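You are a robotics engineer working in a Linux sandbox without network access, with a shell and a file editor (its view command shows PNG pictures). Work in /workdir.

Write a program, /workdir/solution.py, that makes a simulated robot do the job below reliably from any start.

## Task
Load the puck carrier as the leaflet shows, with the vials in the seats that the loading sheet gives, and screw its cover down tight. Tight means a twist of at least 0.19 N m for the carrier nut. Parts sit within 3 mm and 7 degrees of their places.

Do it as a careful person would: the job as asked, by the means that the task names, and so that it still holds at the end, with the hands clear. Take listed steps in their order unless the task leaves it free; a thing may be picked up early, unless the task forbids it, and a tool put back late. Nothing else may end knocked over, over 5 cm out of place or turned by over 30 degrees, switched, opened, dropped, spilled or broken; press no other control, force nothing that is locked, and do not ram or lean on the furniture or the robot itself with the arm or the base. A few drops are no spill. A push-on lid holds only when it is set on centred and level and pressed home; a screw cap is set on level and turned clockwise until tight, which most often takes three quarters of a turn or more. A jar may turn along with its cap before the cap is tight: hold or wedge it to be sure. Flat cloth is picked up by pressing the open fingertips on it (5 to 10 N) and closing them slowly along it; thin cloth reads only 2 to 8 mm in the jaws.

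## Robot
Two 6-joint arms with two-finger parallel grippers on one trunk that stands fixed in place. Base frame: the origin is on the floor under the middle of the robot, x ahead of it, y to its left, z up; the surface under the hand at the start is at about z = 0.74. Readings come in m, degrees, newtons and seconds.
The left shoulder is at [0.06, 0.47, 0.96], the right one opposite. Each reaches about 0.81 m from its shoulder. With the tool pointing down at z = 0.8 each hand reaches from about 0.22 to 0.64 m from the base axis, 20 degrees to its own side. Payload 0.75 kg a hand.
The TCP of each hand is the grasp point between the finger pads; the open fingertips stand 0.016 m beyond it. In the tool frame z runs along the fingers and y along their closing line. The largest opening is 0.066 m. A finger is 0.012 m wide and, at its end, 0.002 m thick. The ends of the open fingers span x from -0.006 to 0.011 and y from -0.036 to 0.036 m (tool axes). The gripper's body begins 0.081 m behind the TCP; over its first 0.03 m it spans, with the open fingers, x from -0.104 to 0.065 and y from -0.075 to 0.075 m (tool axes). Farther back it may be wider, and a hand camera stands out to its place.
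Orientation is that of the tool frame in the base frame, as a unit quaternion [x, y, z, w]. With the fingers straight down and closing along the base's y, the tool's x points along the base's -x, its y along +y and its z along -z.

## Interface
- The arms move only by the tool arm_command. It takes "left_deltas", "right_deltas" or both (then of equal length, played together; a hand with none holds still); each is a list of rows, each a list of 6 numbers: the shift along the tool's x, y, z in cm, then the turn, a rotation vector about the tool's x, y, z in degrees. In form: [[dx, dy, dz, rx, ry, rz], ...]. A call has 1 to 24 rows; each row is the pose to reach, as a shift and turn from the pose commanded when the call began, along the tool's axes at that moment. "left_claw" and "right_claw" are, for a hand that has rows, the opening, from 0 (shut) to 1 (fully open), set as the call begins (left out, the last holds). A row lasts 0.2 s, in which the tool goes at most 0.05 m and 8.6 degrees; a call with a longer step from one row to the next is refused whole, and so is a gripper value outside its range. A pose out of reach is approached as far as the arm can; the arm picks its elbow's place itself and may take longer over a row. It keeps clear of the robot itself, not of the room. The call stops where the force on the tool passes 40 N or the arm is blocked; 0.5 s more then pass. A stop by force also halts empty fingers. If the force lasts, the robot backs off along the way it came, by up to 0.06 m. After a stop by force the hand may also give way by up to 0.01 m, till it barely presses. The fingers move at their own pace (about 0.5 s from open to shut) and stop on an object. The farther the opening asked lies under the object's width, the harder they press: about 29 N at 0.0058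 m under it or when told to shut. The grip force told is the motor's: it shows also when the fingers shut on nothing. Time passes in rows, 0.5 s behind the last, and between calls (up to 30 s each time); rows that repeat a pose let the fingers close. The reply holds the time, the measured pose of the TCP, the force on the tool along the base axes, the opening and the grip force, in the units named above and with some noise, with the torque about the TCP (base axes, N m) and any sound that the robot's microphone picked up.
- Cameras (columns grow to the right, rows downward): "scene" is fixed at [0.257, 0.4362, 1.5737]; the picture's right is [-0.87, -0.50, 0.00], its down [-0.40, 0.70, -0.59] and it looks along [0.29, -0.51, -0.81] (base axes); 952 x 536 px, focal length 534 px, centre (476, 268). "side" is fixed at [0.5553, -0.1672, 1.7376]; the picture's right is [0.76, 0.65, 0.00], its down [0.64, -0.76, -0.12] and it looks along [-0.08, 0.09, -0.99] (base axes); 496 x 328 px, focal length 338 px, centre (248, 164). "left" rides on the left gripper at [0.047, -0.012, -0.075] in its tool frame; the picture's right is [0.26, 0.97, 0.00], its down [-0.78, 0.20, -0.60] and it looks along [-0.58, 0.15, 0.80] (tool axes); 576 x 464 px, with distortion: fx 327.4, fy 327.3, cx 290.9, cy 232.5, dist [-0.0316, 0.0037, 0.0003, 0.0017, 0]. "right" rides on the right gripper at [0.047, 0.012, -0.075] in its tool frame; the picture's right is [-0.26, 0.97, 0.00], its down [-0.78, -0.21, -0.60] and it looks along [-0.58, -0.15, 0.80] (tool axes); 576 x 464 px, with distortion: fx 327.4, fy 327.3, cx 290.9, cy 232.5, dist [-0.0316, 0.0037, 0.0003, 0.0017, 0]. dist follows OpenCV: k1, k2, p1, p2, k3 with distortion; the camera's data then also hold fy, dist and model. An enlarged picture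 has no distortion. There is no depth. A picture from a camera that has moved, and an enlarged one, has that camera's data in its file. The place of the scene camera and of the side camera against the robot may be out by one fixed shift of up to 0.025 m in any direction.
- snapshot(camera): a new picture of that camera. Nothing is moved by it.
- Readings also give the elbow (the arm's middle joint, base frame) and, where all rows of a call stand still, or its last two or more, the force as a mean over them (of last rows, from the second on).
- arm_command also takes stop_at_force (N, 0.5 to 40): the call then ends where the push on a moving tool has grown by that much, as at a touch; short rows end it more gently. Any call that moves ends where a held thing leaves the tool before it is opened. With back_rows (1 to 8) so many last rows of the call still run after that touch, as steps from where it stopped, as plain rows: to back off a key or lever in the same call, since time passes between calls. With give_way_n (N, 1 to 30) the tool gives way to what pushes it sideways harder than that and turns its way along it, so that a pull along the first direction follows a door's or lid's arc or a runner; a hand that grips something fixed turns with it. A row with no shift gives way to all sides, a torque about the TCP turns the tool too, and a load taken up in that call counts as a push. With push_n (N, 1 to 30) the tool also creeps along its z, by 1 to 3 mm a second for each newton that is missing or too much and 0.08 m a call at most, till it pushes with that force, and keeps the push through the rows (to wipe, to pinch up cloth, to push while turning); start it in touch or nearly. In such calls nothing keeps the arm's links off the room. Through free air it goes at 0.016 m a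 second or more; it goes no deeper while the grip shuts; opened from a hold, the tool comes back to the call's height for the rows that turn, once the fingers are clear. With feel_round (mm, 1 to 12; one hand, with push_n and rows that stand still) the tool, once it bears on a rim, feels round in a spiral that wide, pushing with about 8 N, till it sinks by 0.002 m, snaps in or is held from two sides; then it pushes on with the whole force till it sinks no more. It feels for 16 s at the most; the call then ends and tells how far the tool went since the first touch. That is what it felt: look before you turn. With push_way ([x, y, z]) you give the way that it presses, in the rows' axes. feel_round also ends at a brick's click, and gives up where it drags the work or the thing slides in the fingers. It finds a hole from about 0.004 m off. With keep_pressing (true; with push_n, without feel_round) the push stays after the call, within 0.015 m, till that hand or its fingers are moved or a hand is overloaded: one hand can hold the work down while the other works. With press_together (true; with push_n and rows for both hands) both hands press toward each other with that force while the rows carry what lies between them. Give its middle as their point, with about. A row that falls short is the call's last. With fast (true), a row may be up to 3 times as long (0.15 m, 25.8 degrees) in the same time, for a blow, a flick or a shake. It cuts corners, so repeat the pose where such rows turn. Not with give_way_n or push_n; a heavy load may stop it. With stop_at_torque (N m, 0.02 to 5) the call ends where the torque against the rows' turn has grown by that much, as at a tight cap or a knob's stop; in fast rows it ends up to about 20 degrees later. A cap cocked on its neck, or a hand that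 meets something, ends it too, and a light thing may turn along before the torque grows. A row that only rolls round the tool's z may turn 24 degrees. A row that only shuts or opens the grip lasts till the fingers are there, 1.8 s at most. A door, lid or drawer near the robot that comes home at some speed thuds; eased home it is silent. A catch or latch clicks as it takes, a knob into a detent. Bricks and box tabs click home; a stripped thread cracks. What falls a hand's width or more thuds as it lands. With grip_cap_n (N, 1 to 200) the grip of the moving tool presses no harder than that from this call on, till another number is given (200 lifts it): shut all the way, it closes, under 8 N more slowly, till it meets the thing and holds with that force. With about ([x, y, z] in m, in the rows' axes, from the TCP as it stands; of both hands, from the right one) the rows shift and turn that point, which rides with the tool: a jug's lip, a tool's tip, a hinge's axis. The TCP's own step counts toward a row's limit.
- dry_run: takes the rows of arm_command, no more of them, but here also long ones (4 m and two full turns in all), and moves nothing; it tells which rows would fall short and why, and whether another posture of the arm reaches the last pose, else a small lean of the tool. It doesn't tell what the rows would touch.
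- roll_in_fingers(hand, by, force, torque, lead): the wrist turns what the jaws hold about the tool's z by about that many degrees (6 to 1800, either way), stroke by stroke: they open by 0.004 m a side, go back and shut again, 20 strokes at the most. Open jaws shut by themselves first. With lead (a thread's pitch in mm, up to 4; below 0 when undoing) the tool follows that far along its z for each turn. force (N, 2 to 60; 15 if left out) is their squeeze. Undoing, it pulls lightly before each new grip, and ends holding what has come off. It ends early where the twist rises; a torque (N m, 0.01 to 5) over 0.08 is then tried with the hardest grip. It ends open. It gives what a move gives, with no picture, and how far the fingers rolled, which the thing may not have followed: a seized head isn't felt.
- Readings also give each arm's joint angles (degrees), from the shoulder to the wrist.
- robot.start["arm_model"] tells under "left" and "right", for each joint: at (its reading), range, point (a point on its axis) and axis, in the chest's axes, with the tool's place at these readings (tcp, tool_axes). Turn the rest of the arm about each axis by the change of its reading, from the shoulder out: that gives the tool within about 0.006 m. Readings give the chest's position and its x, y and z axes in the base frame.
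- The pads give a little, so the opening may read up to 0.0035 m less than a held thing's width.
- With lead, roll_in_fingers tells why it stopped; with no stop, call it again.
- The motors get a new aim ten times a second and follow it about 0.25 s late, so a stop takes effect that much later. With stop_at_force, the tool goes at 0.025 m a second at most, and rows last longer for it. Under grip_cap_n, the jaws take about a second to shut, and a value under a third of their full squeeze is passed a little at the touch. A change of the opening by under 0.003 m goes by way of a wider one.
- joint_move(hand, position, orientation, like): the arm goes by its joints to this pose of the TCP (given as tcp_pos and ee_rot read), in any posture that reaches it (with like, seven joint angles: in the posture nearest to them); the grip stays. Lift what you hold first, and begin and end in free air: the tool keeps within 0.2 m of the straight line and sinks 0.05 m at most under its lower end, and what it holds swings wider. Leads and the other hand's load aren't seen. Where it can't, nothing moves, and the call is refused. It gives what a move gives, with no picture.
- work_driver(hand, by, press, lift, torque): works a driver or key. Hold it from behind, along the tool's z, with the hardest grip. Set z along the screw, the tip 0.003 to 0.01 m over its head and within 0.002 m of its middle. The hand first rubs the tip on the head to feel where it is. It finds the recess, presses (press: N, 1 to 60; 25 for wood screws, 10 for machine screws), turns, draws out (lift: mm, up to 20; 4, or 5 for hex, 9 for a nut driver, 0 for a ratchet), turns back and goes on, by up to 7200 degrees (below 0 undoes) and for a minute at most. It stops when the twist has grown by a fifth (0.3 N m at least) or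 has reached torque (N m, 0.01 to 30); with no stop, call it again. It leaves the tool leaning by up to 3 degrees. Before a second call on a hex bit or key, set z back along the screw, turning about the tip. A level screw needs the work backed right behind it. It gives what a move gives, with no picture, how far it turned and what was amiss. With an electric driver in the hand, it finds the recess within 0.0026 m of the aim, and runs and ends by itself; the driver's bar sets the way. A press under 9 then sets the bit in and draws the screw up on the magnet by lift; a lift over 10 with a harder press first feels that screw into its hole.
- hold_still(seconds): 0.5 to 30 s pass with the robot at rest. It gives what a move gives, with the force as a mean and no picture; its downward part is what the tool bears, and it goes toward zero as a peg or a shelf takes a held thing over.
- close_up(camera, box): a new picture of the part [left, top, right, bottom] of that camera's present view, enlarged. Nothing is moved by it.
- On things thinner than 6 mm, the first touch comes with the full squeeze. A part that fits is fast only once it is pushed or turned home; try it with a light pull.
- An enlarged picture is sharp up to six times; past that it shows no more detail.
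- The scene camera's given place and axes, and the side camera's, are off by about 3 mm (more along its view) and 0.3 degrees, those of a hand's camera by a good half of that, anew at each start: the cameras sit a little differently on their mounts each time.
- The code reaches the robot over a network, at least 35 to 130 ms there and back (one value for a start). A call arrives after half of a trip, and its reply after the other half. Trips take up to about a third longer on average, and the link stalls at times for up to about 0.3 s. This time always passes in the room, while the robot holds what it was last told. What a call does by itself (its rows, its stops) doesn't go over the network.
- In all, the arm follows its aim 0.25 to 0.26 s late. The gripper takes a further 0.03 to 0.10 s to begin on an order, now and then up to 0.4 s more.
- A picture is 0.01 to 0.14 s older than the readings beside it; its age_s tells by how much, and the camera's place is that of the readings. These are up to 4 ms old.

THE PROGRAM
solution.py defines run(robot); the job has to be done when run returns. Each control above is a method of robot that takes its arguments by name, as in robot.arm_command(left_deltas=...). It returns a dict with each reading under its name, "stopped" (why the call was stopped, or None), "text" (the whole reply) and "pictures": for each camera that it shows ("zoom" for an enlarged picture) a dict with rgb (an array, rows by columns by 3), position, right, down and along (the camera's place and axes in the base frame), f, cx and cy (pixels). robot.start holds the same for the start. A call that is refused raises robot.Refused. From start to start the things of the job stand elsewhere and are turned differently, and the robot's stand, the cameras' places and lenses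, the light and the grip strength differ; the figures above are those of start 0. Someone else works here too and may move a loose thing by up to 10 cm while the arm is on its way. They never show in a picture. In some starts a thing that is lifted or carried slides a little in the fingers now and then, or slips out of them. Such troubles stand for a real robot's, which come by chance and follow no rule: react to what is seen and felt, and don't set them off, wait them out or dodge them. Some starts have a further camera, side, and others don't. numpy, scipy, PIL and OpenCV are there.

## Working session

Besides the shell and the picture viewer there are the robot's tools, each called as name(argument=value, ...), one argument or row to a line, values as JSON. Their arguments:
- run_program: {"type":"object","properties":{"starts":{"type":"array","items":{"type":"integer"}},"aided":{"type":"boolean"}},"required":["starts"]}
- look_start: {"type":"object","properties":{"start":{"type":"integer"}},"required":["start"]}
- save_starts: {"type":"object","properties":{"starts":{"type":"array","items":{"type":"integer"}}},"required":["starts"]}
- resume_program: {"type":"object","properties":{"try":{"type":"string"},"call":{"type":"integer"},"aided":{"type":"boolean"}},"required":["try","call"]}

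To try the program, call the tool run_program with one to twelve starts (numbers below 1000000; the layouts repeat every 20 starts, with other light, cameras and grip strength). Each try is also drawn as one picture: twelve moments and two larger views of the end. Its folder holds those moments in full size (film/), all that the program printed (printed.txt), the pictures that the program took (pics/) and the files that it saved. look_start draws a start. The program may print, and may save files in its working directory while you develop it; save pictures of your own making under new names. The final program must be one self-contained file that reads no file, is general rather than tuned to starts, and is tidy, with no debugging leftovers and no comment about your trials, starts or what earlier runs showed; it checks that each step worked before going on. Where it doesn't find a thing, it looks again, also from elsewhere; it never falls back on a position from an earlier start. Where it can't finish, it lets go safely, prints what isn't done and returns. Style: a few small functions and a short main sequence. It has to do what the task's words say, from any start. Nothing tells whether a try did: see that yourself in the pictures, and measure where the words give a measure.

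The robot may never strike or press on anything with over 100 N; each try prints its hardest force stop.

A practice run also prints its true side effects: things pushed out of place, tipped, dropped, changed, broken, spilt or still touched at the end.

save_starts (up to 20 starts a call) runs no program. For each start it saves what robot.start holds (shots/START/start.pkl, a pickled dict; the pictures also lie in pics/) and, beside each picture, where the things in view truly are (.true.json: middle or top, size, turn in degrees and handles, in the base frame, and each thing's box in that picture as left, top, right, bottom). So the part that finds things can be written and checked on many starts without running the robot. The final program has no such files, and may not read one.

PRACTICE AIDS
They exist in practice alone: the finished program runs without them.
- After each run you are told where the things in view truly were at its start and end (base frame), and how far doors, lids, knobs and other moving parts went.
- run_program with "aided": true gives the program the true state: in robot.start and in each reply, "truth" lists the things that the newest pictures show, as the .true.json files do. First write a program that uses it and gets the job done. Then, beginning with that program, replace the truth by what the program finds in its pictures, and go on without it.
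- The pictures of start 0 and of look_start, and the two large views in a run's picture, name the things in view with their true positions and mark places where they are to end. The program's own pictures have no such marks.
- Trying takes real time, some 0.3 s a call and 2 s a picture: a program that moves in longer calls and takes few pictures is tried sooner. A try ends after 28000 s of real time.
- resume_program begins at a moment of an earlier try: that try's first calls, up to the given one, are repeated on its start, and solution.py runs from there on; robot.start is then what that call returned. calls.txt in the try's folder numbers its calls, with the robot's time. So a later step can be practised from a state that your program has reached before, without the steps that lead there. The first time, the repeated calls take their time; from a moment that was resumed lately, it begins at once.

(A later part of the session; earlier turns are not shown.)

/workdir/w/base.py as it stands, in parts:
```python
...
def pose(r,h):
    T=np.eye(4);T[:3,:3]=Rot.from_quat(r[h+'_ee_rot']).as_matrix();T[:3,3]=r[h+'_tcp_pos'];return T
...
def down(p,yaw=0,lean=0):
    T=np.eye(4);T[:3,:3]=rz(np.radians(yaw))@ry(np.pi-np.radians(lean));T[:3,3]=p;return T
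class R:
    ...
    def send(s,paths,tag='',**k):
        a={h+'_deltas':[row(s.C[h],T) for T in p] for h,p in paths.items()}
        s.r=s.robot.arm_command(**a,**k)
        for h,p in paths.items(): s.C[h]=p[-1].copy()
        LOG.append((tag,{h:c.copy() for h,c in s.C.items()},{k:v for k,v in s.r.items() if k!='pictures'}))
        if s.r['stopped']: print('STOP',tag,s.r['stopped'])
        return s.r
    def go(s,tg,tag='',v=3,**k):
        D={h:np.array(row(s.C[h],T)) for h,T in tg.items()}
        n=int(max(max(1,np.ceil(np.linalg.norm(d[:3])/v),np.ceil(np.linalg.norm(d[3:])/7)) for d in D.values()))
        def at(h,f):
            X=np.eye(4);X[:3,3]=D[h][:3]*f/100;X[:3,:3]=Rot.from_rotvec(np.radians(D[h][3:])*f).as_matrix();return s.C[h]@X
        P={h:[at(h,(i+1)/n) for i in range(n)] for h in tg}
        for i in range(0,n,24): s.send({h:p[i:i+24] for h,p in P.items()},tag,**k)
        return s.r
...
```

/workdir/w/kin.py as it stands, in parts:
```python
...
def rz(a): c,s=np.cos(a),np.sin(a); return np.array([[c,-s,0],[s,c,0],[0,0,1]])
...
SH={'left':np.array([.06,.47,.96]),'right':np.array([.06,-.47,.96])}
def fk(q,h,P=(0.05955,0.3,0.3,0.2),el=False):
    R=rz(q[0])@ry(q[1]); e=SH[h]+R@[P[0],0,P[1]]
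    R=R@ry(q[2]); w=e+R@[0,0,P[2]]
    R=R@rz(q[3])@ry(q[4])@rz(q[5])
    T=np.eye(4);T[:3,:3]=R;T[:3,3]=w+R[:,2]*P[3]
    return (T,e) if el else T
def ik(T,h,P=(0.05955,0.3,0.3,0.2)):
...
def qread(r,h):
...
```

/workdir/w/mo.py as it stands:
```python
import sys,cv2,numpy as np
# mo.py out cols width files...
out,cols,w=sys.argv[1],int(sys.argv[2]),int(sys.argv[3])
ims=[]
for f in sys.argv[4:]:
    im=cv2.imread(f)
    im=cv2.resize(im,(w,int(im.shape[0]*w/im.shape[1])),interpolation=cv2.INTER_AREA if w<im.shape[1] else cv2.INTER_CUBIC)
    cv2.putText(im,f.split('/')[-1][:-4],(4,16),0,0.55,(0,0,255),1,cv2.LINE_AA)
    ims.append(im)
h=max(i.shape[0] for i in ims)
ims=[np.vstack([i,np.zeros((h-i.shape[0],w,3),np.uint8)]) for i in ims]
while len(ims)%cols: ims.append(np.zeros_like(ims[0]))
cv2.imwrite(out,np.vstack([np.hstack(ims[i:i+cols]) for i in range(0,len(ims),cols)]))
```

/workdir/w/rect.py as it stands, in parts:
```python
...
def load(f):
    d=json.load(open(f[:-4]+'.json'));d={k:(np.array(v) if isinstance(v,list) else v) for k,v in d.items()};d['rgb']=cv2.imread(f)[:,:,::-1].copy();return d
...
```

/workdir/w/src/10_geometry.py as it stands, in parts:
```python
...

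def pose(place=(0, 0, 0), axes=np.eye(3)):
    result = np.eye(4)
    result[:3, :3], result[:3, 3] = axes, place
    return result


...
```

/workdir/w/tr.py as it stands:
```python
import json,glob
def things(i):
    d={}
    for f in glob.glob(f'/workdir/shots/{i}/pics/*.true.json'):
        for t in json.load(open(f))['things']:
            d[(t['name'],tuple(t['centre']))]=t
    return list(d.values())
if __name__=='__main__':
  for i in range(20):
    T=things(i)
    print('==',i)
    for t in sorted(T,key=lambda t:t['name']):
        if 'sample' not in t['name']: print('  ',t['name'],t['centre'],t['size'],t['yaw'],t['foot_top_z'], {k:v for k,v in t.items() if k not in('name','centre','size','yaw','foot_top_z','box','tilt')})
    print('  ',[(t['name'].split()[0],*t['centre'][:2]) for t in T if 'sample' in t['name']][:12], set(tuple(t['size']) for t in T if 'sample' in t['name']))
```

View /workdir/w/a.png

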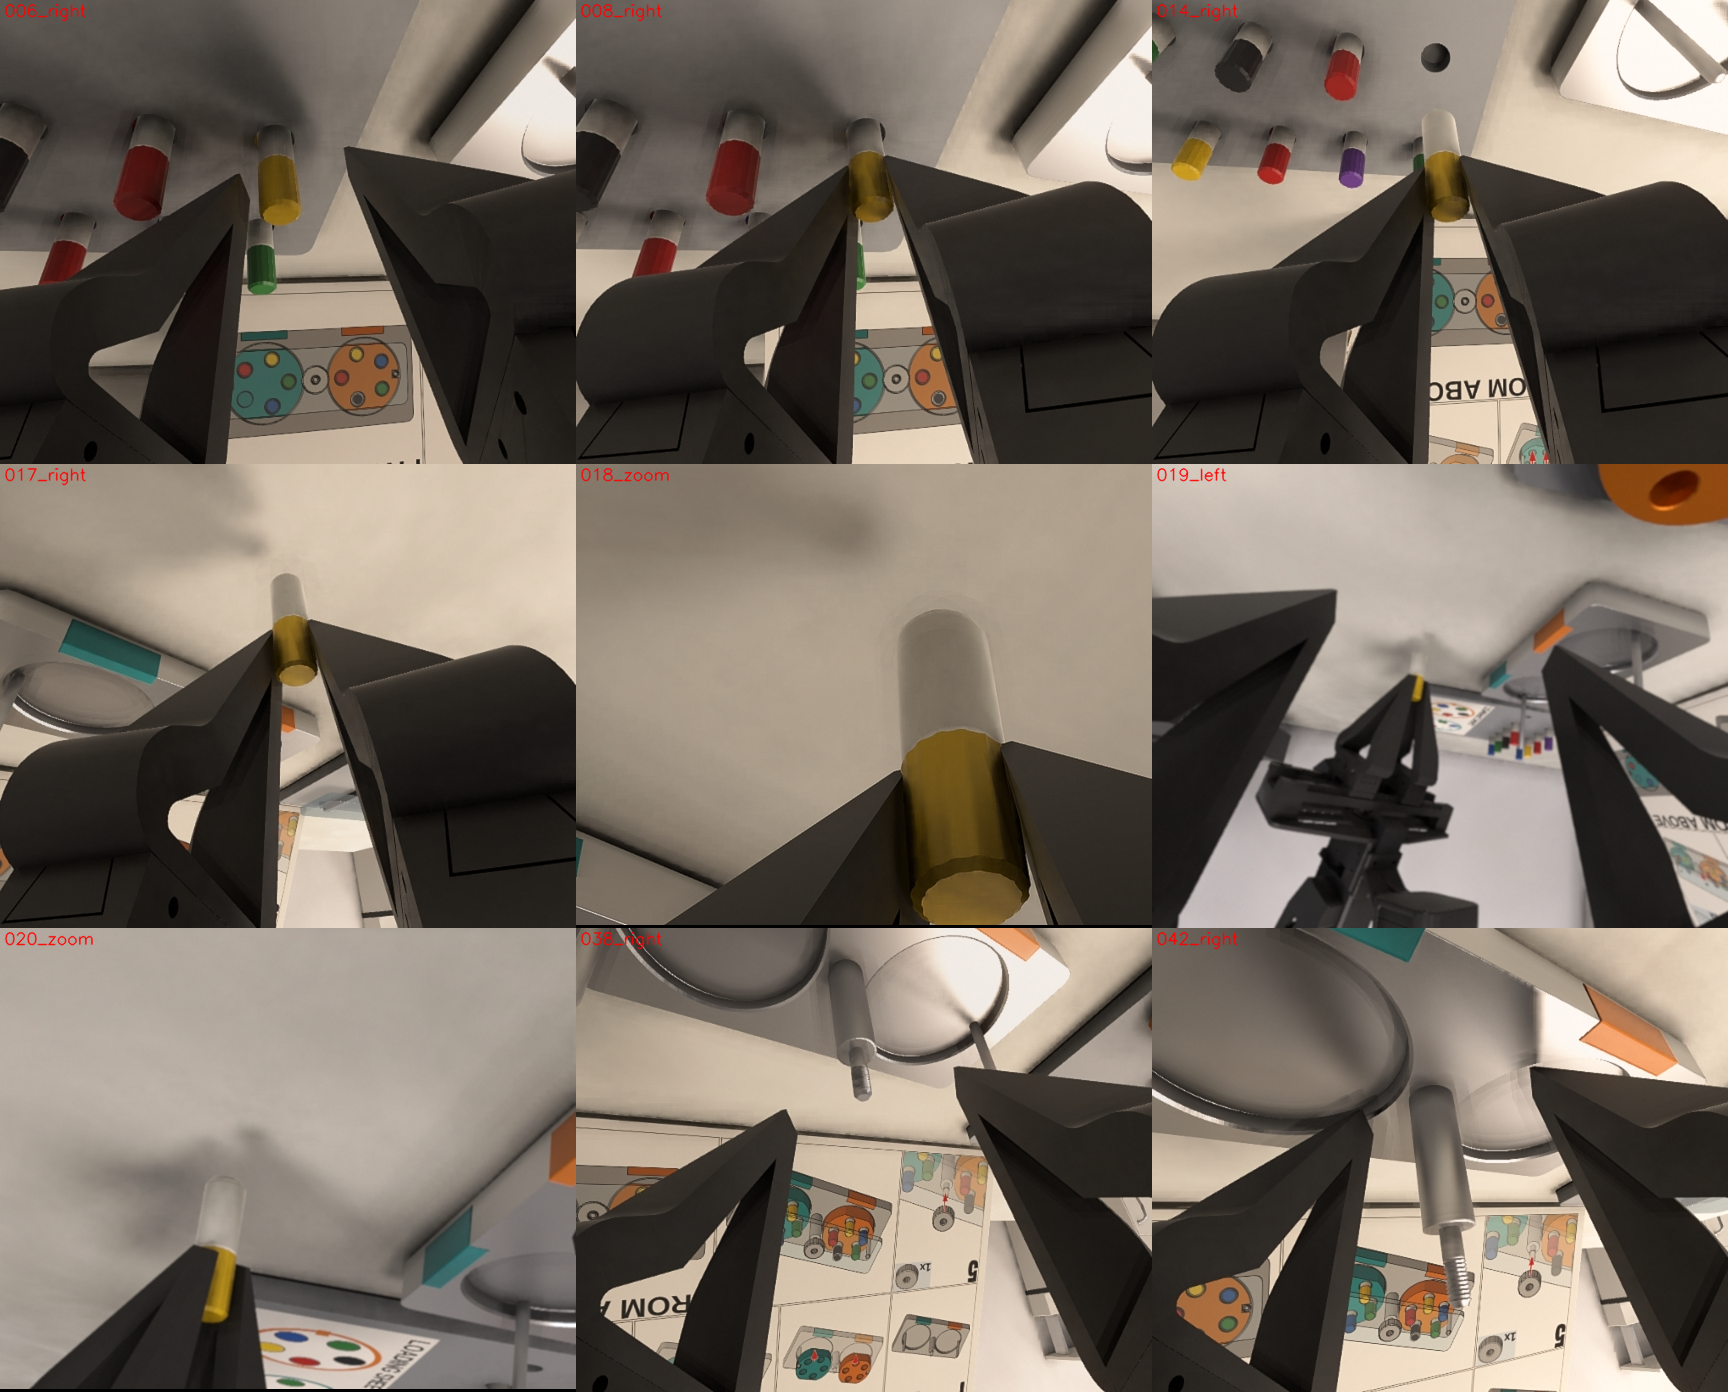

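```bash
cd /workdir && cat > w/exp.py <<'E'
def main(robot):
    np.set_printoptions(precision=2,suppress=True,linewidth=220,floatmode='fixed',sign=' ')
    b=R(robot); st=int(os.getcwd().split('start')[-1])
    b.go({'right':down([0.36,-0.02,0.83],55,20),'left':down([0.36,0.19,0.83],-90,8)})
    q={h:ik(b.C[h],h) for h in SH}
    def step(d,n=1):
        p={h:qread(b.r,h) for h in SH}
        for h in SH:q[h]=q[h]+np.radians(d)
        b.send({h:[fk(q[h],h)]*n for h in SH})
        return np.degrees(np.r_[qread(b.r,'left')-p['left'],qread(b.r,'right')-p['right']])
    s=np.array([1,1,-1,1,1,1.])
    out=[]
    for d in [2,0,0]+[.1]*10+[.3]*6+[-.1]*20+[-.3]*6+[0,0]: out.append((d,step(s*d)))
    for j in (0,1,4):
        for d in [1]+[.1]*8: out.append((d,step(np.eye(6)[j]*d)))
    with open('o.txt','w') as f:
        for d,o in out: print('%5.2f'%d,' '.join('%4d'%round(v*100) for v in o),file=f)
E
cat w/kin.py w/base.py w/exp.py > solution.py; python3 - <<'E'
import sys; sys.path.insert(0,'/workdir/w')
from tr import *
for i in range(20):
    T=things(i)
    print(i,[(t['name'][:8],t['centre'],t['size'],t['yaw'],t['foot_top_z']) for t in T if 'leaf' in t['name'] or 'instr' in t['name']][:1], max([(t['centre'][0],t['centre'][1]) for t in T if 'sample' in t['name']],default=0))
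print(set(t['name'] for i in range(20) for t in things(i)))
E
```

```text
0 [] (0.629, -0.343)
1 [] (0.598, -0.345)
2 [] (0.639, -0.211)
3 [] (0.629, -0.352)
4 [] (0.608, -0.194)
5 [] (0.6, -0.199)
6 [] (0.596, -0.208)
7 [] (0.595, -0.218)
8 [] (0.63, -0.196)
9 [] (0.599, -0.211)
10 [] (0.631, -0.368)
11 [] (0.621, -0.211)
12 [] (0.631, -0.218)
13 [] (0.623, -0.205)
14 [] (0.619, -0.21)
15 [] (0.615, -0.22)
16 [] (0.599, -0.213)
17 [] (0.622, -0.362)
18 [] (0.622, -0.204)
19 [] (0.609, -0.207)
{'orange vial puck', 'green sample vial', 'black sample vial', 'carrier nut', 'purple sample vial', 'puck board', 'puck carrier', 'yellow sample vial', 'teal vial puck', 'blue sample vial', 'red sample vial', 'carrier cover', 'vial board'}
```

run_program(
  starts=[4],
)

```text
start 4: the program ran to its end; ended at 68 s after 75 calls; force stops 0; side effects: none; picture: runs/008_start4/film.png
truly, at the start (base frame, m): puck carrier middle [0.524, -0.047, 0.779], turned -95.0 degrees; orange vial puck middle [0.473, 0.163, 0.763], turned 80.0 degrees; teal vial puck middle [0.483, 0.283, 0.763], turned -88.0 degrees; red sample vial middle [0.607, -0.27, 0.763], turned 89.0 degrees; yellow sample vial middle [0.558, -0.194, 0.763], turned 89.0 degrees; blue sample vial middle [0.557, -0.346, 0.763], turned 89.0 degrees; green sample vial middle [0.608, -0.194, 0.763], turned 89.0 degrees; black sample vial middle [0.557, -0.27, 0.763], turned 89.0 degrees; green sample vial middle [0.557, -0.308, 0.763], turned 89.0 degrees; blue sample vial middle [0.607, -0.346, 0.763], turned 89.0 degrees; red sample vial middle [0.558, -0.232, 0.763], turned 89.0 degrees; yellow sample vial middle [0.607, -0.308, 0.763], turned 89.0 degrees; carrier cover middle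 [0.605, 0.213, 0.763], turned -94.0 degrees; carrier nut middle [0.533, 0.219, 0.76], turned 86.0 degrees; vial board middle [0.522, -0.269, 0.746], turned -91.0 degrees; purple sample vial middle [0.608, -0.232, 0.763], turned 89.0 degrees
truly, at the end (base frame, m): puck carrier middle [0.524, -0.047, 0.779], turned -95.0 degrees; orange vial puck middle [0.473, 0.163, 0.763], turned 80.0 degrees; teal vial puck middle [0.483, 0.283, 0.763], turned -88.0 degrees; red sample vial middle [0.607, -0.27, 0.763], turned 89.0 degrees; yellow sample vial middle [0.558, -0.194, 0.763], turned 89.0 degrees; blue sample vial middle [0.557, -0.346, 0.763], turned 89.0 degrees; green sample vial middle [0.608, -0.194, 0.763], turned 89.0 degrees; black sample vial middle [0.557, -0.27, 0.763], turned 89.0 degrees; green sample vial middle [0.557, -0.308, 0.763], turned 89.0 degrees; blue sample vial middle [0.607, -0.346, 0.763], turned 89.0 degrees; yellow sample vial middle [0.607, -0.308, 0.763], turned 89.0 degrees; carrier cover middle [0.605, 0.213, 0.763], turned -94.0 degrees; carrier nut middle [0.533, 0.219, 0.76], turned 86.0 degrees; puck board middle [0.538, 0.218, 0.75], turned -94.0 degrees; vial board middle [0.522, -0.269, 0.746], turned -91.0 degrees; purple sample vial middle [0.608, -0.232, 0.763], turned 89.0 degrees
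```

```bash
cd /workdir && cat runs/008_start4/o.txt
```

```text
 2.00  197  200  -79  163  140  232  194  203 -192  193  152  119
 0.00    1    4   -5    1    2    0    2    2   -2    1   -1    1
 0.00    0    0   -2    0    0    0    0    2   -9    5    9   -1
 0.10    0    3   -3    0    0    0    1    7   -2   18    1   11
 0.10    2    0   -3   16    7   56    0    6   -9   42   21  -10
 0.10    1    2   -4    0    2    0    1    6   -5    0    1    0
 0.10    6   43  -37   41   45    1    2   26  -37   29   36   28
 0.10   12   -1   -8    0   12    4   20   11   -6  -27    4   26
 0.10    8    6   -5    1    2   -3   10   10   -5   -3   -4   17
 0.10   -1    1   -1   26    9   -1   11   13  -26   46   30    3
 0.10   10    9  -13    0   10   10    8   16  -15   -3   -2    7
 0.10   13    4    0   21   -2   12   21    1   -4    1    6   20
 0.10    4   10  -12    0    4    8   17    2   -3   -5   -2   26
 0.30   37   51  -60   44   66   14   12   48  -49   74   68   -8
 0.30   37    5   -7   20    3   28   48   20  -17   -1    5   50
 0.30   29   44  -20   31   37   62    6   28  -16   35    7    3
 0.30   28   38  -29   19    2   28   36   31  -27   46   41   17
 0.30   34   22  -34   29   46   32   26   18   -8   40   10   10
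 0.30   24   25  -36   38   33   27   35   40  -52   21   49   51
-0.10    1    0   -2    0    0    0    1    2   -1    6   10   -1
-0.10    3    3   -1    0    2    1    1    3   -6  -29    2   10
-0.10    0    3   -7    0    9    0    0   -1   -1    2   10    0
-0.10   -2    1    0    0  -40  -31    1    0   -2    0    0    0
-0.10    1    0    2   -1   -7  -21    1   -1   -1  -50  -33    1
-0.10   -3   -1    5  -39  -26    0   -1    0    0    0    0    0
-0.10   -2    1    0   -8    4    4   -2    0   -1    0   12    1
-0.10   -9    0    2   -2    0   -3   -1    0    1  -38  -32    1
-0.10  -15   -2    2   -1    1    1   -9    1    0    0    0   -1
-0.10  -12    1   -4   -1    6  -11   -7   -1    1    1    0  -11
-0.10  -27   -1    5    0  -12  -91  -18   -1   24    9  -50  -57
-0.10   -3    0    0   -1    0   -1  -29   -3    6   14   -7  -27
-0.10   -4   -7   42  -71  -41   11   -2   -4    4  -47    1    2
-0.10    0    0    0    0    0    0   -2    0    0    2    0   -8
-0.10  -12  -11    1    0    0    1  -13   -2    2    2   12    1
-0.10  -15   -3    2    3    4    0  -17   -7   27   -3  -52  -31
-0.10   -5  -28   29  -11  -32    1    1   -4   18  -36  -12    0
-0.10  -10    0    3    0    0  -10   -1   -3    1   -3    9    0
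-0.10  -16  -12    8    2  -11  -22  -23   -4    4   -2    4  -21
-0.10   -6   -9   12  -54  -15  -10   -1   -6   -2    1  -23   -1
-0.30  -24  -32   29   -8  -31  -10  -23  -39   31  -48  -20   -5
-0.30  -46  -39   38    1  -45  -97  -26  -20   16  -52   -9  -13
-0.30  -22  -26   21  -60   -8  -18  -52  -30   33    3  -50  -76
-0.30  -39  -23   39   -3  -43  -31  -15  -45   30  -43  -11   -6
-0.30  -12  -35   11  -56    4   -9  -29  -22   34  -40  -42   -8
-0.30  -45  -24   39   -1  -51  -40  -33  -27   14  -40  -19  -21
 0.00   -3    0    1   -1    0   -1   -1   -1    2    0    1    0
 0.00   -1   -1    1    0    1    0    0   -1    1    0    1    0
 1.00   56  -11   19  -61  -21   16   14    0   15   42  -12  -72
 0.10   14   -7    0    0    9    2   10   -7    1   -1   -2    1
 0.10    0   -1    0    9   11   -9   20   -3    1  -15    2   14
 0.10    1   -1    1    0    1    0    8   -1    0   -3    0  -24
 0.10   14   -3    2    3    1   -1    5   -8    9    2   -9    1
 0.10   17    0   -3    1    7   12   17    2    0    0   -1    2
 0.10    1   -5    3    0  -17    0   14    0    0   -3    0   19
 0.10    7    1   -1    9   27   -3    2   -3    8    8  -13   -1
 0.10    6   -1    0    0    1    2    5   -2    1    2    1    1
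 1.00   -2    2   -1   18  -30  -14   14    1   10    1  -19  -10
 0.10    0   12    1    0   23    3   -1   -1    7    9   -3   -9
 0.10    3   10   -5    1    4    1    0    1    1    0    0    0
 0.10    1    3    3   -1  -16   -2    4   -1   11   -4  -27    7
 0.10   -1   28   -3    0   -2    0   -1   16   -1   -7   47   -7
 0.10    2    2    3   -1    0    1    0    3    0    0   -7    0
 0.10    1    2   -1    0   -1    0    1    2    1    0   -1    0
 0.10   -1   21    5    1   -6    0    0    3    2   -1  -10   -5
 0.10    2    5   -2   -3    7   -4    1    6   -1   -4   -9    5
 1.00    0    2   -2  -24   73  -15   -2   11    2  -14   59   19
 0.10    0    0    9   -3   -2    1    5    0    0  -17   52   24
 0.10    0    0    1    0    0    0    0    0    2   25   12  -25
 0.10   -1    0    5   -1   32    6    0    0    1    0    0    0
 0.10    1    0    1    0    0    0    1   -1    5    0   -4    0
 0.10    2    1    1   -2    0    7    4   19   -1   -9   69   -2
 0.10    1    1   -3    3   31    5    0    3   -5    0    3    0
 0.10    0    1    1    1    3    0    0    0   -1    0    0    0
 0.10    5    1   -2  -10    6    5    1    0    1    0    0    0
```

```bash
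cd /workdir && python3 - <<'E'
import sys,pickle; sys.path.insert(0,'w')
from kin import *
exec(open('w/base.py').read())
L=pickle.load(open('runs/008_start4/log.pkl','rb'))
p=0
for t,C,r in L[1:22]+L[36:48]:
    o=[]
    for h in SH:
        T=pose(r,h);o+=[*(T[:3,3]-C[h][:3,3])*1e4,*np.degrees(Rot.from_matrix(T[:3,:3]@C[h][:3,:3].T).as_rotvec())*100]
    print('%5.2f'%(r['clock']-p),' '.join('%4d'%round(v) for v in o));p=r['clock']
print(L[5][2]['text'])
E
```

```text
 4.10  -33  -19    5  -70   53   11   27  -55  -20  -90  -80   22
 0.80  -31  -19    4  -70   53   11   26  -52  -21  -90  -80   22
 0.90  -29  -20    5  -70   53   11   27  -51  -20  -90  -80   22
 0.80  -35  -28    9  -81   50   19   31  -54  -20  -91  -81    2
 0.90  -39  -31   12  -85   37  -30   31  -59  -17  -83  -53   -2
 0.80  -44  -37   15  -97   34  -23   40  -64  -16  -80  -69    2
 1.10  -43  -34    1  -51   54  -41   45  -61  -20  -81  -43  -29
 0.80  -43  -35    8  -71   60  -35   43  -62  -22  -98  -68  -27
 0.90  -46  -38   10  -74   49  -11   47  -61  -24  -96  -83  -23
 0.80  -52  -39   13  -69   46  -20   40  -55  -21  -76  -49  -36
 0.90  -50  -43   15  -73   51  -13   48  -52  -22  -74  -66  -21
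 0.90  -47  -38   15  -76   39  -22   41  -49  -16  -77  -71  -16
 0.80  -50  -44   16  -88   36  -15   40  -45  -12  -74  -86  -11
 0.90  -40  -41   12  -57   58  -11   42  -53  -22  -80  -46  -18
 0.80  -40  -39   22  -75   33   11   36  -46  -17  -80  -71   -2
 0.90  -50  -32    7  -60   53  -26   55  -55  -21  -74  -77   -9
 0.80  -46  -39    2  -79   43  -13   45  -56  -24  -80  -66    6
 0.90  -46  -38    8  -80   47  -17   45  -61  -22  -64  -69   15
 0.80  -45  -42   15  -82   36  -21   45  -54  -22  -73  -69    2
 1.10  -36  -34   13  -71   39  -28   31  -49  -29  -91  -49   -2
 0.80  -29  -26    7  -51   50  -35   27  -46  -34 -101  -50    1
12.80    6   -6  -39  -17   80  -18  -13  -11 -113 -136   -8   33
 0.90    5   -3  -43   -5   83  -25  -23   -7 -117 -149    2   27
 1.00    7   -5  -40    5   70  -24  -16  -16 -120 -162   12   21
 0.80    3  -13  -41  -23  100    9  -20    0 -117 -134   17   17
 0.90   10   -5  -39  -13   84  -20  -23    0 -110 -142   11    1
 0.80    9   -9  -37   -4   54    9  -22   -1 -111 -167    7    5
 0.90    7  -10  -36   -9   88   19   -7   -3 -112 -144   15    3
 0.80    4   -7  -45    0   71   -2  -19    1  -99 -142   10   14
 0.90   11   -6  -33    3   97    7  -17    1 -107 -149    6   -8
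 0.80    9   -6  -41   13   79  -13   -9    3 -102 -145    3  -13
 0.90    6   -8  -41   13   79  -13   -9    1 -102 -145    3  -13
 0.90    5   -8  -40   13   79  -13   -9    0 -101 -145    3  -13
clock: 7.5
left_tcp_pos: [0.371, 0.2014, 0.8238]
left_ee_rot: [0.717, 0.694, -0.045, 0.033]
left_wrist_force: [-2.2, 1.9, 0.5]
left_moment: [-0.02, -0.03, 0.06]
left_gripper_width: 0.0661
left_gripper_force: 0.0
left_joint angles: [38.1, 22.5, 0.0, 107.4, 7.6, 47.4, -58.9]
left_elbow: [0.1947, 0.3648, 1.2141]
right_tcp_pos: [0.3419, -0.0114, 0.8173]
right_ee_rot: [-0.446, 0.882, 0.08, 0.128]
right_wrist_force: [-2.7, -3.4, 0.4]
right_moment: [0.01, -0.02, -0.01]
right_gripper_width: 0.0662
right_gripper_force: 0.0
right_joint angles: [58.4, 36.1, 0.0, 86.1, 0.3, 40.5, 4.5]
right_elbow: [0.1776, -0.2806, 1.1692]
left joints allow a turn about the tool's z of: [110.0, -230.0]
right joints allow a turn about the tool's z of: [170.0, -180.0]
chest position: [0.0002, -0.0001, 0.9601]
chest axes: [[1.0, 0.0, 0.0], [0.0, 1.0, 0.0], [0.0, 0.0, 1.0]]
```

```bash
cd /workdir && cat > w/exp.py <<'E'
def main(robot):
    b=R(robot); st=int(os.getcwd().split('start')[-1])
    b.go({'right':down([0.36,-0.02,0.83],55,20),'left':down([0.36,0.19,0.83],-90,8)})
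    f=open('o.txt','w')
    def step(d,rot=(0,0,0)):
        p={h:qread(b.r,h) for h in SH};x={h:np.array(b.r[h+'_tcp_pos']) for h in SH}
        P={}
        for h in SH:
            T=b.C[h].copy();T[:3,3]+=rz(p[h][0])@np.array(d)*1e-3;T[:3,:3]=T[:3,:3]@Rot.from_rotvec(np.radians(rot)).as_matrix();P[h]=[T]
        b.send(P)
        print(d,rot,' | '.join(' '.join('%3d'%round(v) for v in np.r_[np.degrees(qread(b.r,h)-p[h])*100,rz(-p[h][0])@(b.r[h+'_tcp_pos']-x[h])*1e4]) for h in SH),file=f)
    if st==4:
        step((0,6,0))
        for i in range(8): step((0,.5,0))
        step((8,0,0))
        for i in range(8): step((.5,0,0))
        step((0,0,-12))
        for i in range(8): step((0,0,-.5))
        for i in range(6): step((0,0,-2))
    else:
        step((0,0,4))
        for a in(.001,.03,.1):
          for i in range(6): step((0,0,0),(0,0,a))
        for i in range(10): step((0,0,0),(0,.1,0))
E
cat w/kin.py w/base.py w/exp.py > solution.py
```

```text
(no output)
```

run_program(
  starts=[4,5],
)

```text
start 4: the program ran to its end; ended at 32 s after 34 calls; force stops 0; side effects: none; picture: runs/009_start4/film.png
truly, at the start (base frame, m): puck carrier middle [0.524, -0.047, 0.779], turned -95.0 degrees; orange vial puck middle [0.473, 0.163, 0.763], turned 80.0 degrees; teal vial puck middle [0.483, 0.283, 0.763], turned -88.0 degrees; red sample vial middle [0.607, -0.27, 0.763], turned 89.0 degrees; yellow sample vial middle [0.558, -0.194, 0.763], turned 89.0 degrees; blue sample vial middle [0.557, -0.346, 0.763], turned 89.0 degrees; green sample vial middle [0.608, -0.194, 0.763], turned 89.0 degrees; black sample vial middle [0.557, -0.27, 0.763], turned 89.0 degrees; green sample vial middle [0.557, -0.308, 0.763], turned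 89.0 degrees; blue sample vial middle [0.607, -0.346, 0.763], turned 89.0 degrees; red sample vial middle [0.558, -0.232, 0.763], turned 89.0 degrees; yellow sample vial middle [0.607, -0.308, 0.763], turned 89.0 degrees; carrier cover middle [0.605, 0.213, 0.763], turned -94.0 degrees; carrier nut middle [0.533, 0.219, 0.76], turned 86.0 degrees; vial board middle [0.522, -0.269, 0.746], turned -91.0 degrees; purple sample vial middle [0.608, -0.232, 0.763], turned 89.0 degrees
truly, at the end (base frame, m): puck carrier middle [0.524, -0.047, 0.779], turned -95.0 degrees; orange vial puck middle [0.473, 0.163, 0.763], turned 80.0 degrees; teal vial puck middle [0.483, 0.283, 0.763], turned -88.0 degrees; red sample vial middle [0.607, -0.27, 0.763], turned 89.0 degrees; yellow sample vial middle [0.558, -0.194, 0.763], turned 89.0 degrees; blue sample vial middle [0.557, -0.346, 0.763], turned 89.0 degrees; green sample vial middle [0.608, -0.194, 0.763], turned 89.0 degrees; black sample vial middle [0.557, -0.27, 0.763], turned 89.0 degrees; green sample vial middle [0.557, -0.308, 0.763], turned 89.0 degrees; blue sample vial middle [0.607, -0.346, 0.763], turned 89.0 degrees; yellow sample vial middle [0.607, -0.308, 0.763], turned 89.0 degrees; carrier cover middle [0.605, 0.213, 0.763], turned -94.0 degrees; carrier nut middle [0.533, 0.219, 0.76], turned 86.0 degrees; puck board middle [0.538, 0.218, 0.75], turned -94.0 degrees; vial board middle [0.522, -0.269, 0.746], turned -91.0 degrees; purple sample vial middle [0.608, -0.232, 0.763], turned 89.0 degrees

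start 5: the program ran to its end; ended at 27 s after 30 calls; force stops 0; side effects: none; picture: runs/009_start5/film.png
truly, at the start (base frame, m): puck carrier middle [0.528, -0.019, 0.779], turned -88.0 degrees; orange vial puck middle [0.478, 0.156, 0.763], turned 79.0 degrees; teal vial puck middle [0.488, 0.276, 0.763], turned -89.0 degrees; red sample vial middle [0.588, -0.274, 0.763], turned 81.0 degrees; yellow sample vial middle [0.55, -0.191, 0.763], turned 81.0 degrees; blue sample vial middle [0.527, -0.341, 0.763], turned 81.0 degrees; green sample vial middle [0.6, -0.199, 0.763], turned 81.0 degrees; black sample vial middle [0.539, -0.266, 0.763], turned 81.0 degrees; green sample vial middle [0.533, -0.304, 0.763], turned 81.0 degrees; blue sample vial middle [0.576, -0.349, 0.763], turned 81.0 degrees; red sample vial middle [0.544, -0.229, 0.763], turned 81.0 degrees; yellow sample vial middle [0.582, -0.311, 0.763], turned 81.0 degrees; carrier cover middle [0.611, 0.205, 0.763], turned -95.0 degrees; carrier nut middle [0.538, 0.211, 0.76], turned 85.0 degrees; puck board middle [0.543, 0.211, 0.75], turned -95.0 degrees; vial board middle [0.504, -0.261, 0.746], turned -99.0 degrees
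truly, at the end (base frame, m): puck carrier middle [0.528, -0.019, 0.779], turned -88.0 degrees; orange vial puck middle [0.478, 0.156, 0.763], turned 79.0 degrees; teal vial puck middle [0.488, 0.276, 0.763], turned -89.0 degrees; red sample vial middle [0.588, -0.274, 0.763], turned 81.0 degrees; yellow sample vial middle [0.55, -0.191, 0.763], turned 81.0 degrees; blue sample vial middle [0.527, -0.341, 0.763], turned 81.0 degrees; green sample vial middle [0.6, -0.199, 0.763], turned 81.0 degrees; black sample vial middle [0.539, -0.266, 0.763], turned 81.0 degrees; green sample vial middle [0.533, -0.304, 0.763], turned 81.0 degrees; blue sample vial middle [0.576, -0.349, 0.763], turned 81.0 degrees; red sample vial middle [0.544, -0.229, 0.763], turned 81.0 degrees; yellow sample vial middle [0.582, -0.311, 0.763], turned 81.0 degrees; carrier cover middle [0.611, 0.205, 0.763], turned -95.0 degrees; carrier nut middle [0.538, 0.211, 0.76], turned 85.0 degrees; puck board middle [0.543, 0.211, 0.75], turned -95.0 degrees; vial board middle [0.504, -0.261, 0.746], turned -99.0 degrees
```

```bash
cd /workdir && cat runs/009_start4/o.txt runs/009_start5/o.txt | sed 's/(0, 0, 0)//; s/  */ /g'
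```

```text
(0, 6, 0) 70 10 10 -9 -10 91 -3 49 -11 | 58 5 -9 -27 -6 29 6 49 2
(0, 0.5, 0) 6 2 1 -2 0 9 -1 3 -2 | 0 8 -10 -1 -1 12 4 1 -1
(0, 0.5, 0) 1 2 0 -2 3 1 -1 1 -1 | 7 1 -3 -7 -1 11 3 6 1
(0, 0.5, 0) 0 -1 5 3 -1 -1 -1 0 -1 | 4 2 -6 0 3 1 1 3 1
(0, 0.5, 0) 7 3 6 -1 0 10 -6 4 -6 | 1 2 -3 -2 -1 7 3 1 0
(0, 0.5, 0) 1 -2 5 -3 -2 1 -1 0 -1 | 11 -1 -1 -1 0 10 1 10 1
(0, 0.5, 0) 19 3 -1 1 -1 13 1 14 -2 | 5 3 -6 -8 2 10 1 3 0
(0, 0.5, 0) 8 -2 13 -6 1 18 -10 4 -4 | 7 -1 1 -2 -4 8 0 6 0
(0, 0.5, 0) 3 0 2 -2 1 1 -2 2 -1 | 9 0 -1 -8 0 12 1 6 0
(8, 0, 0) 0 68 -119 -1 83 -3 37 -4 2 | 3 117 -204 1 92 1 67 3 -6
(0.5, 0, 0) 1 10 -24 0 16 0 9 1 2 | 5 26 -47 0 21 1 15 4 -1
(0.5, 0, 0) 2 19 -15 1 1 1 5 2 -7 | 2 -1 -1 -2 -4 -4 2 1 1
(0.5, 0, 0) -1 7 -17 0 2 -1 10 -1 2 | 0 15 -47 9 33 1 12 2 9
(0.5, 0, 0) 1 2 -3 0 1 0 1 1 1 | 2 0 -2 -6 0 2 2 1 1
(0.5, 0, 0) 0 1 -2 0 -1 0 2 0 0 | 0 2 -7 0 2 0 2 0 1
(0.5, 0, 0) 1 4 1 0 -2 0 -1 1 -4 | 0 27 -23 -1 2 0 7 0 -13
(0.5, 0, 0) 6 28 -39 1 11 2 16 4 -3 | 0 2 -20 7 19 -2 5 1 7
(0.5, 0, 0) 0 5 -10 7 10 -2 2 1 1 | 1 0 -1 1 -4 0 2 1 1
(0, 0, -12) 0 124 2 -11 -160 10 25 4 -88 | 1 130 -13 -8 -130 3 21 1 -102
(0, 0, -0.5) 1 13 0 0 -12 1 2 1 -10 | 0 4 2 0 -16 0 4 0 -3
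(0, 0, -0.5) 2 9 -2 -5 4 11 -1 1 -5 | 2 3 -2 -1 0 1 -1 1 -1
(0, 0, -0.5) -2 5 0 0 -13 3 2 -1 -3 | 0 -1 2 -2 -11 7 2 -1 1
(0, 0, -0.5) 1 11 4 0 -8 5 -3 0 -9 | 1 10 2 0 -10 0 -1 2 -10
(0, 0, -0.5) 1 3 -2 -2 -13 -2 6 1 -2 | 1 1 1 -2 -11 -1 2 0 -1
(0, 0, -0.5) 0 7 -1 -3 -18 1 5 0 -4 | 1 10 -2 0 -10 0 3 2 -7
(0, 0, -0.5) 1 1 1 0 0 0 -1 1 -1 | 0 2 0 0 -1 0 0 0 -2
(0, 0, -0.5) 5 13 1 -7 -18 4 3 3 -10 | -3 26 0 1 1 1 -8 -3 -25
(0, 0, -2) -2 39 -2 -1 -15 1 -4 -2 -28 | 2 3 -2 2 -21 1 9 3 0
(0, 0, -2) 1 18 -2 1 -27 7 7 1 -11 | 0 17 1 -2 -30 -4 4 -1 -13
(0, 0, -2) 1 27 4 -8 -23 10 -1 0 -22 | 2 23 1 0 -10 1 -3 3 -22
(0, 0, -2) -2 13 5 -4 -37 8 6 -1 -9 | -2 21 0 0 -32 0 5 -2 -17
(0, 0, -2) 3 32 -2 -8 -24 11 2 2 -23 | 2 25 -2 -6 -28 3 4 1 -19
(0, 0, -2) 1 31 0 -9 -38 10 5 0 -22 | -2 33 1 -1 -31 0 0 -2 -30
(0, 0, 4) -1 4 -1 -1 47 11 -16 -3 -5 | 0 15 -40 12 21 -9 13 3 6
 (0, 0, 0.001) 0 0 1 0 3 0 -1 0 0 | 0 0 -1 0 0 0 1 1 1
 (0, 0, 0.001) 0 0 1 0 0 0 -1 0 -1 | 0 2 -6 0 2 0 2 0 1
 (0, 0, 0.001) 1 -2 4 0 -2 0 -1 1 0 | 0 0 -1 0 0 0 1 1 1
 (0, 0, 0.001) -1 1 1 0 0 0 -1 -1 -1 | 2 0 -1 -3 0 -4 1 1 1
 (0, 0, 0.001) 1 0 1 0 0 0 -1 1 0 | 1 3 -2 0 -2 0 2 2 -2
 (0, 0, 0.001) -1 0 1 0 0 0 -1 -1 0 | 0 2 -6 0 3 0 1 0 1
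 (0, 0, 0.03) 1 1 1 0 0 0 -1 1 -1 | 0 0 -1 0 0 0 1 1 1
 (0, 0, 0.03) 0 0 0 0 0 0 0 0 0 | 0 1 -9 0 10 0 2 0 3
 (0, 0, 0.03) 1 -3 4 -3 4 51 -4 0 1 | 0 -3 -2 0 1 0 1 0 4
 (0, 0, 0.03) 0 0 1 3 0 9 -1 1 0 | 0 1 -1 0 -1 0 1 0 0
 (0, 0, 0.03) 0 1 0 0 -1 0 0 0 -1 | 0 2 -5 0 3 0 1 1 1
 (0, 0, 0.03) 2 0 1 -7 3 0 -1 0 0 | 1 0 -1 -1 -3 0 2 1 1
 (0, 0, 0.1) 0 1 0 0 -1 0 0 0 -1 | 0 1 -1 0 -1 0 1 0 0
 (0, 0, 0.1) 0 -3 5 0 -2 0 -1 0 0 | 2 -1 -4 13 18 -2 -3 4 1
 (0, 0, 0.1) 0 0 0 0 0 0 0 0 0 | -1 4 -6 8 1 3 0 1 0
 (0, 0, 0.1) 0 0 1 0 0 0 -1 0 -1 | 1 0 -2 0 0 0 2 1 1
 (0, 0, 0.1) 2 0 -3 -3 15 41 -3 0 0 | 0 1 -1 0 -1 0 1 0 0
 (0, 0, 0.1) 0 0 2 3 3 9 -3 0 -1 | 2 1 -1 -36 -30 72 11 -7 3
 (0, 0.1, 0) 0 -1 0 0 1 0 0 0 1 | 0 3 -16 -25 32 20 -2 -5 2
 (0, 0.1, 0) -2 1 -2 46 -2 -19 1 10 -2 | 8 0 0 -9 0 18 1 6 0
 (0, 0.1, 0) 0 0 0 0 0 0 0 0 0 | 2 1 -1 0 9 1 -2 1 -1
 (0, 0.1, 0) -1 0 1 0 0 0 -1 -1 0 | 1 1 -4 0 6 0 1 1 0
 (0, 0.1, 0) 0 0 0 0 0 0 0 0 0 | 0 0 0 0 0 0 0 0 0
 (0, 0.1, 0) 0 0 0 0 0 0 0 0 0 | 1 10 -63 10 123 2 -7 3 12
 (0, 0.1, 0) 1 0 1 32 62 -19 -23 7 -3 | 0 3 -3 0 0 0 1 1 0
 (0, 0.1, 0) 1 2 -10 0 9 0 4 0 2 | 0 -1 -1 3 -1 0 1 1 1
 (0, 0.1, 0) -8 -6 0 58 0 -101 -1 9 3 | 0 0 -1 0 0 0 1 1 0
 (0, 0.1, 0) 0 1 -3 0 -1 0 3 0 0 | 1 3 -5 -2 3 -3 1 1 0
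```

```bash
cd /workdir && python3 - <<'E'
import cv2,numpy as np
fs=['003_left','004_right','015_left','016_right']
ims=[]
for f in fs:
    im=cv2.imread(f'runs/006_start1/pics/{f}.png')
    im=(255*(im/255.)**.5).astype('u1')
    im=cv2.resize(im[100:],None,fx=1.6,fy=1.6,interpolation=cv2.INTER_CUBIC)
    for x in range(0,576,50):
        for y in range(100,464,50):
            p=(int((x+.5)*1.6),int((y-99.5)*1.6));cv2.circle(im,p,1,(0,0,255),-1)
            if y==100: cv2.putText(im,str(x),(p[0],12),0,.4,(0,0,255))
            if x==0: cv2.putText(im,str(y),(0,p[1]),0,.4,(0,0,255))
    ims.append(im)
cv2.imwrite('w/a.png',np.vstack([np.hstack(ims[:2]),np.hstack(ims[2:])]))
E
python3 w/mo.py w/b.png 2 576 runs/006_start1/pics/028_zoom.png runs/006_start1/pics/034_zoom.png
```

```text
(no output)
```

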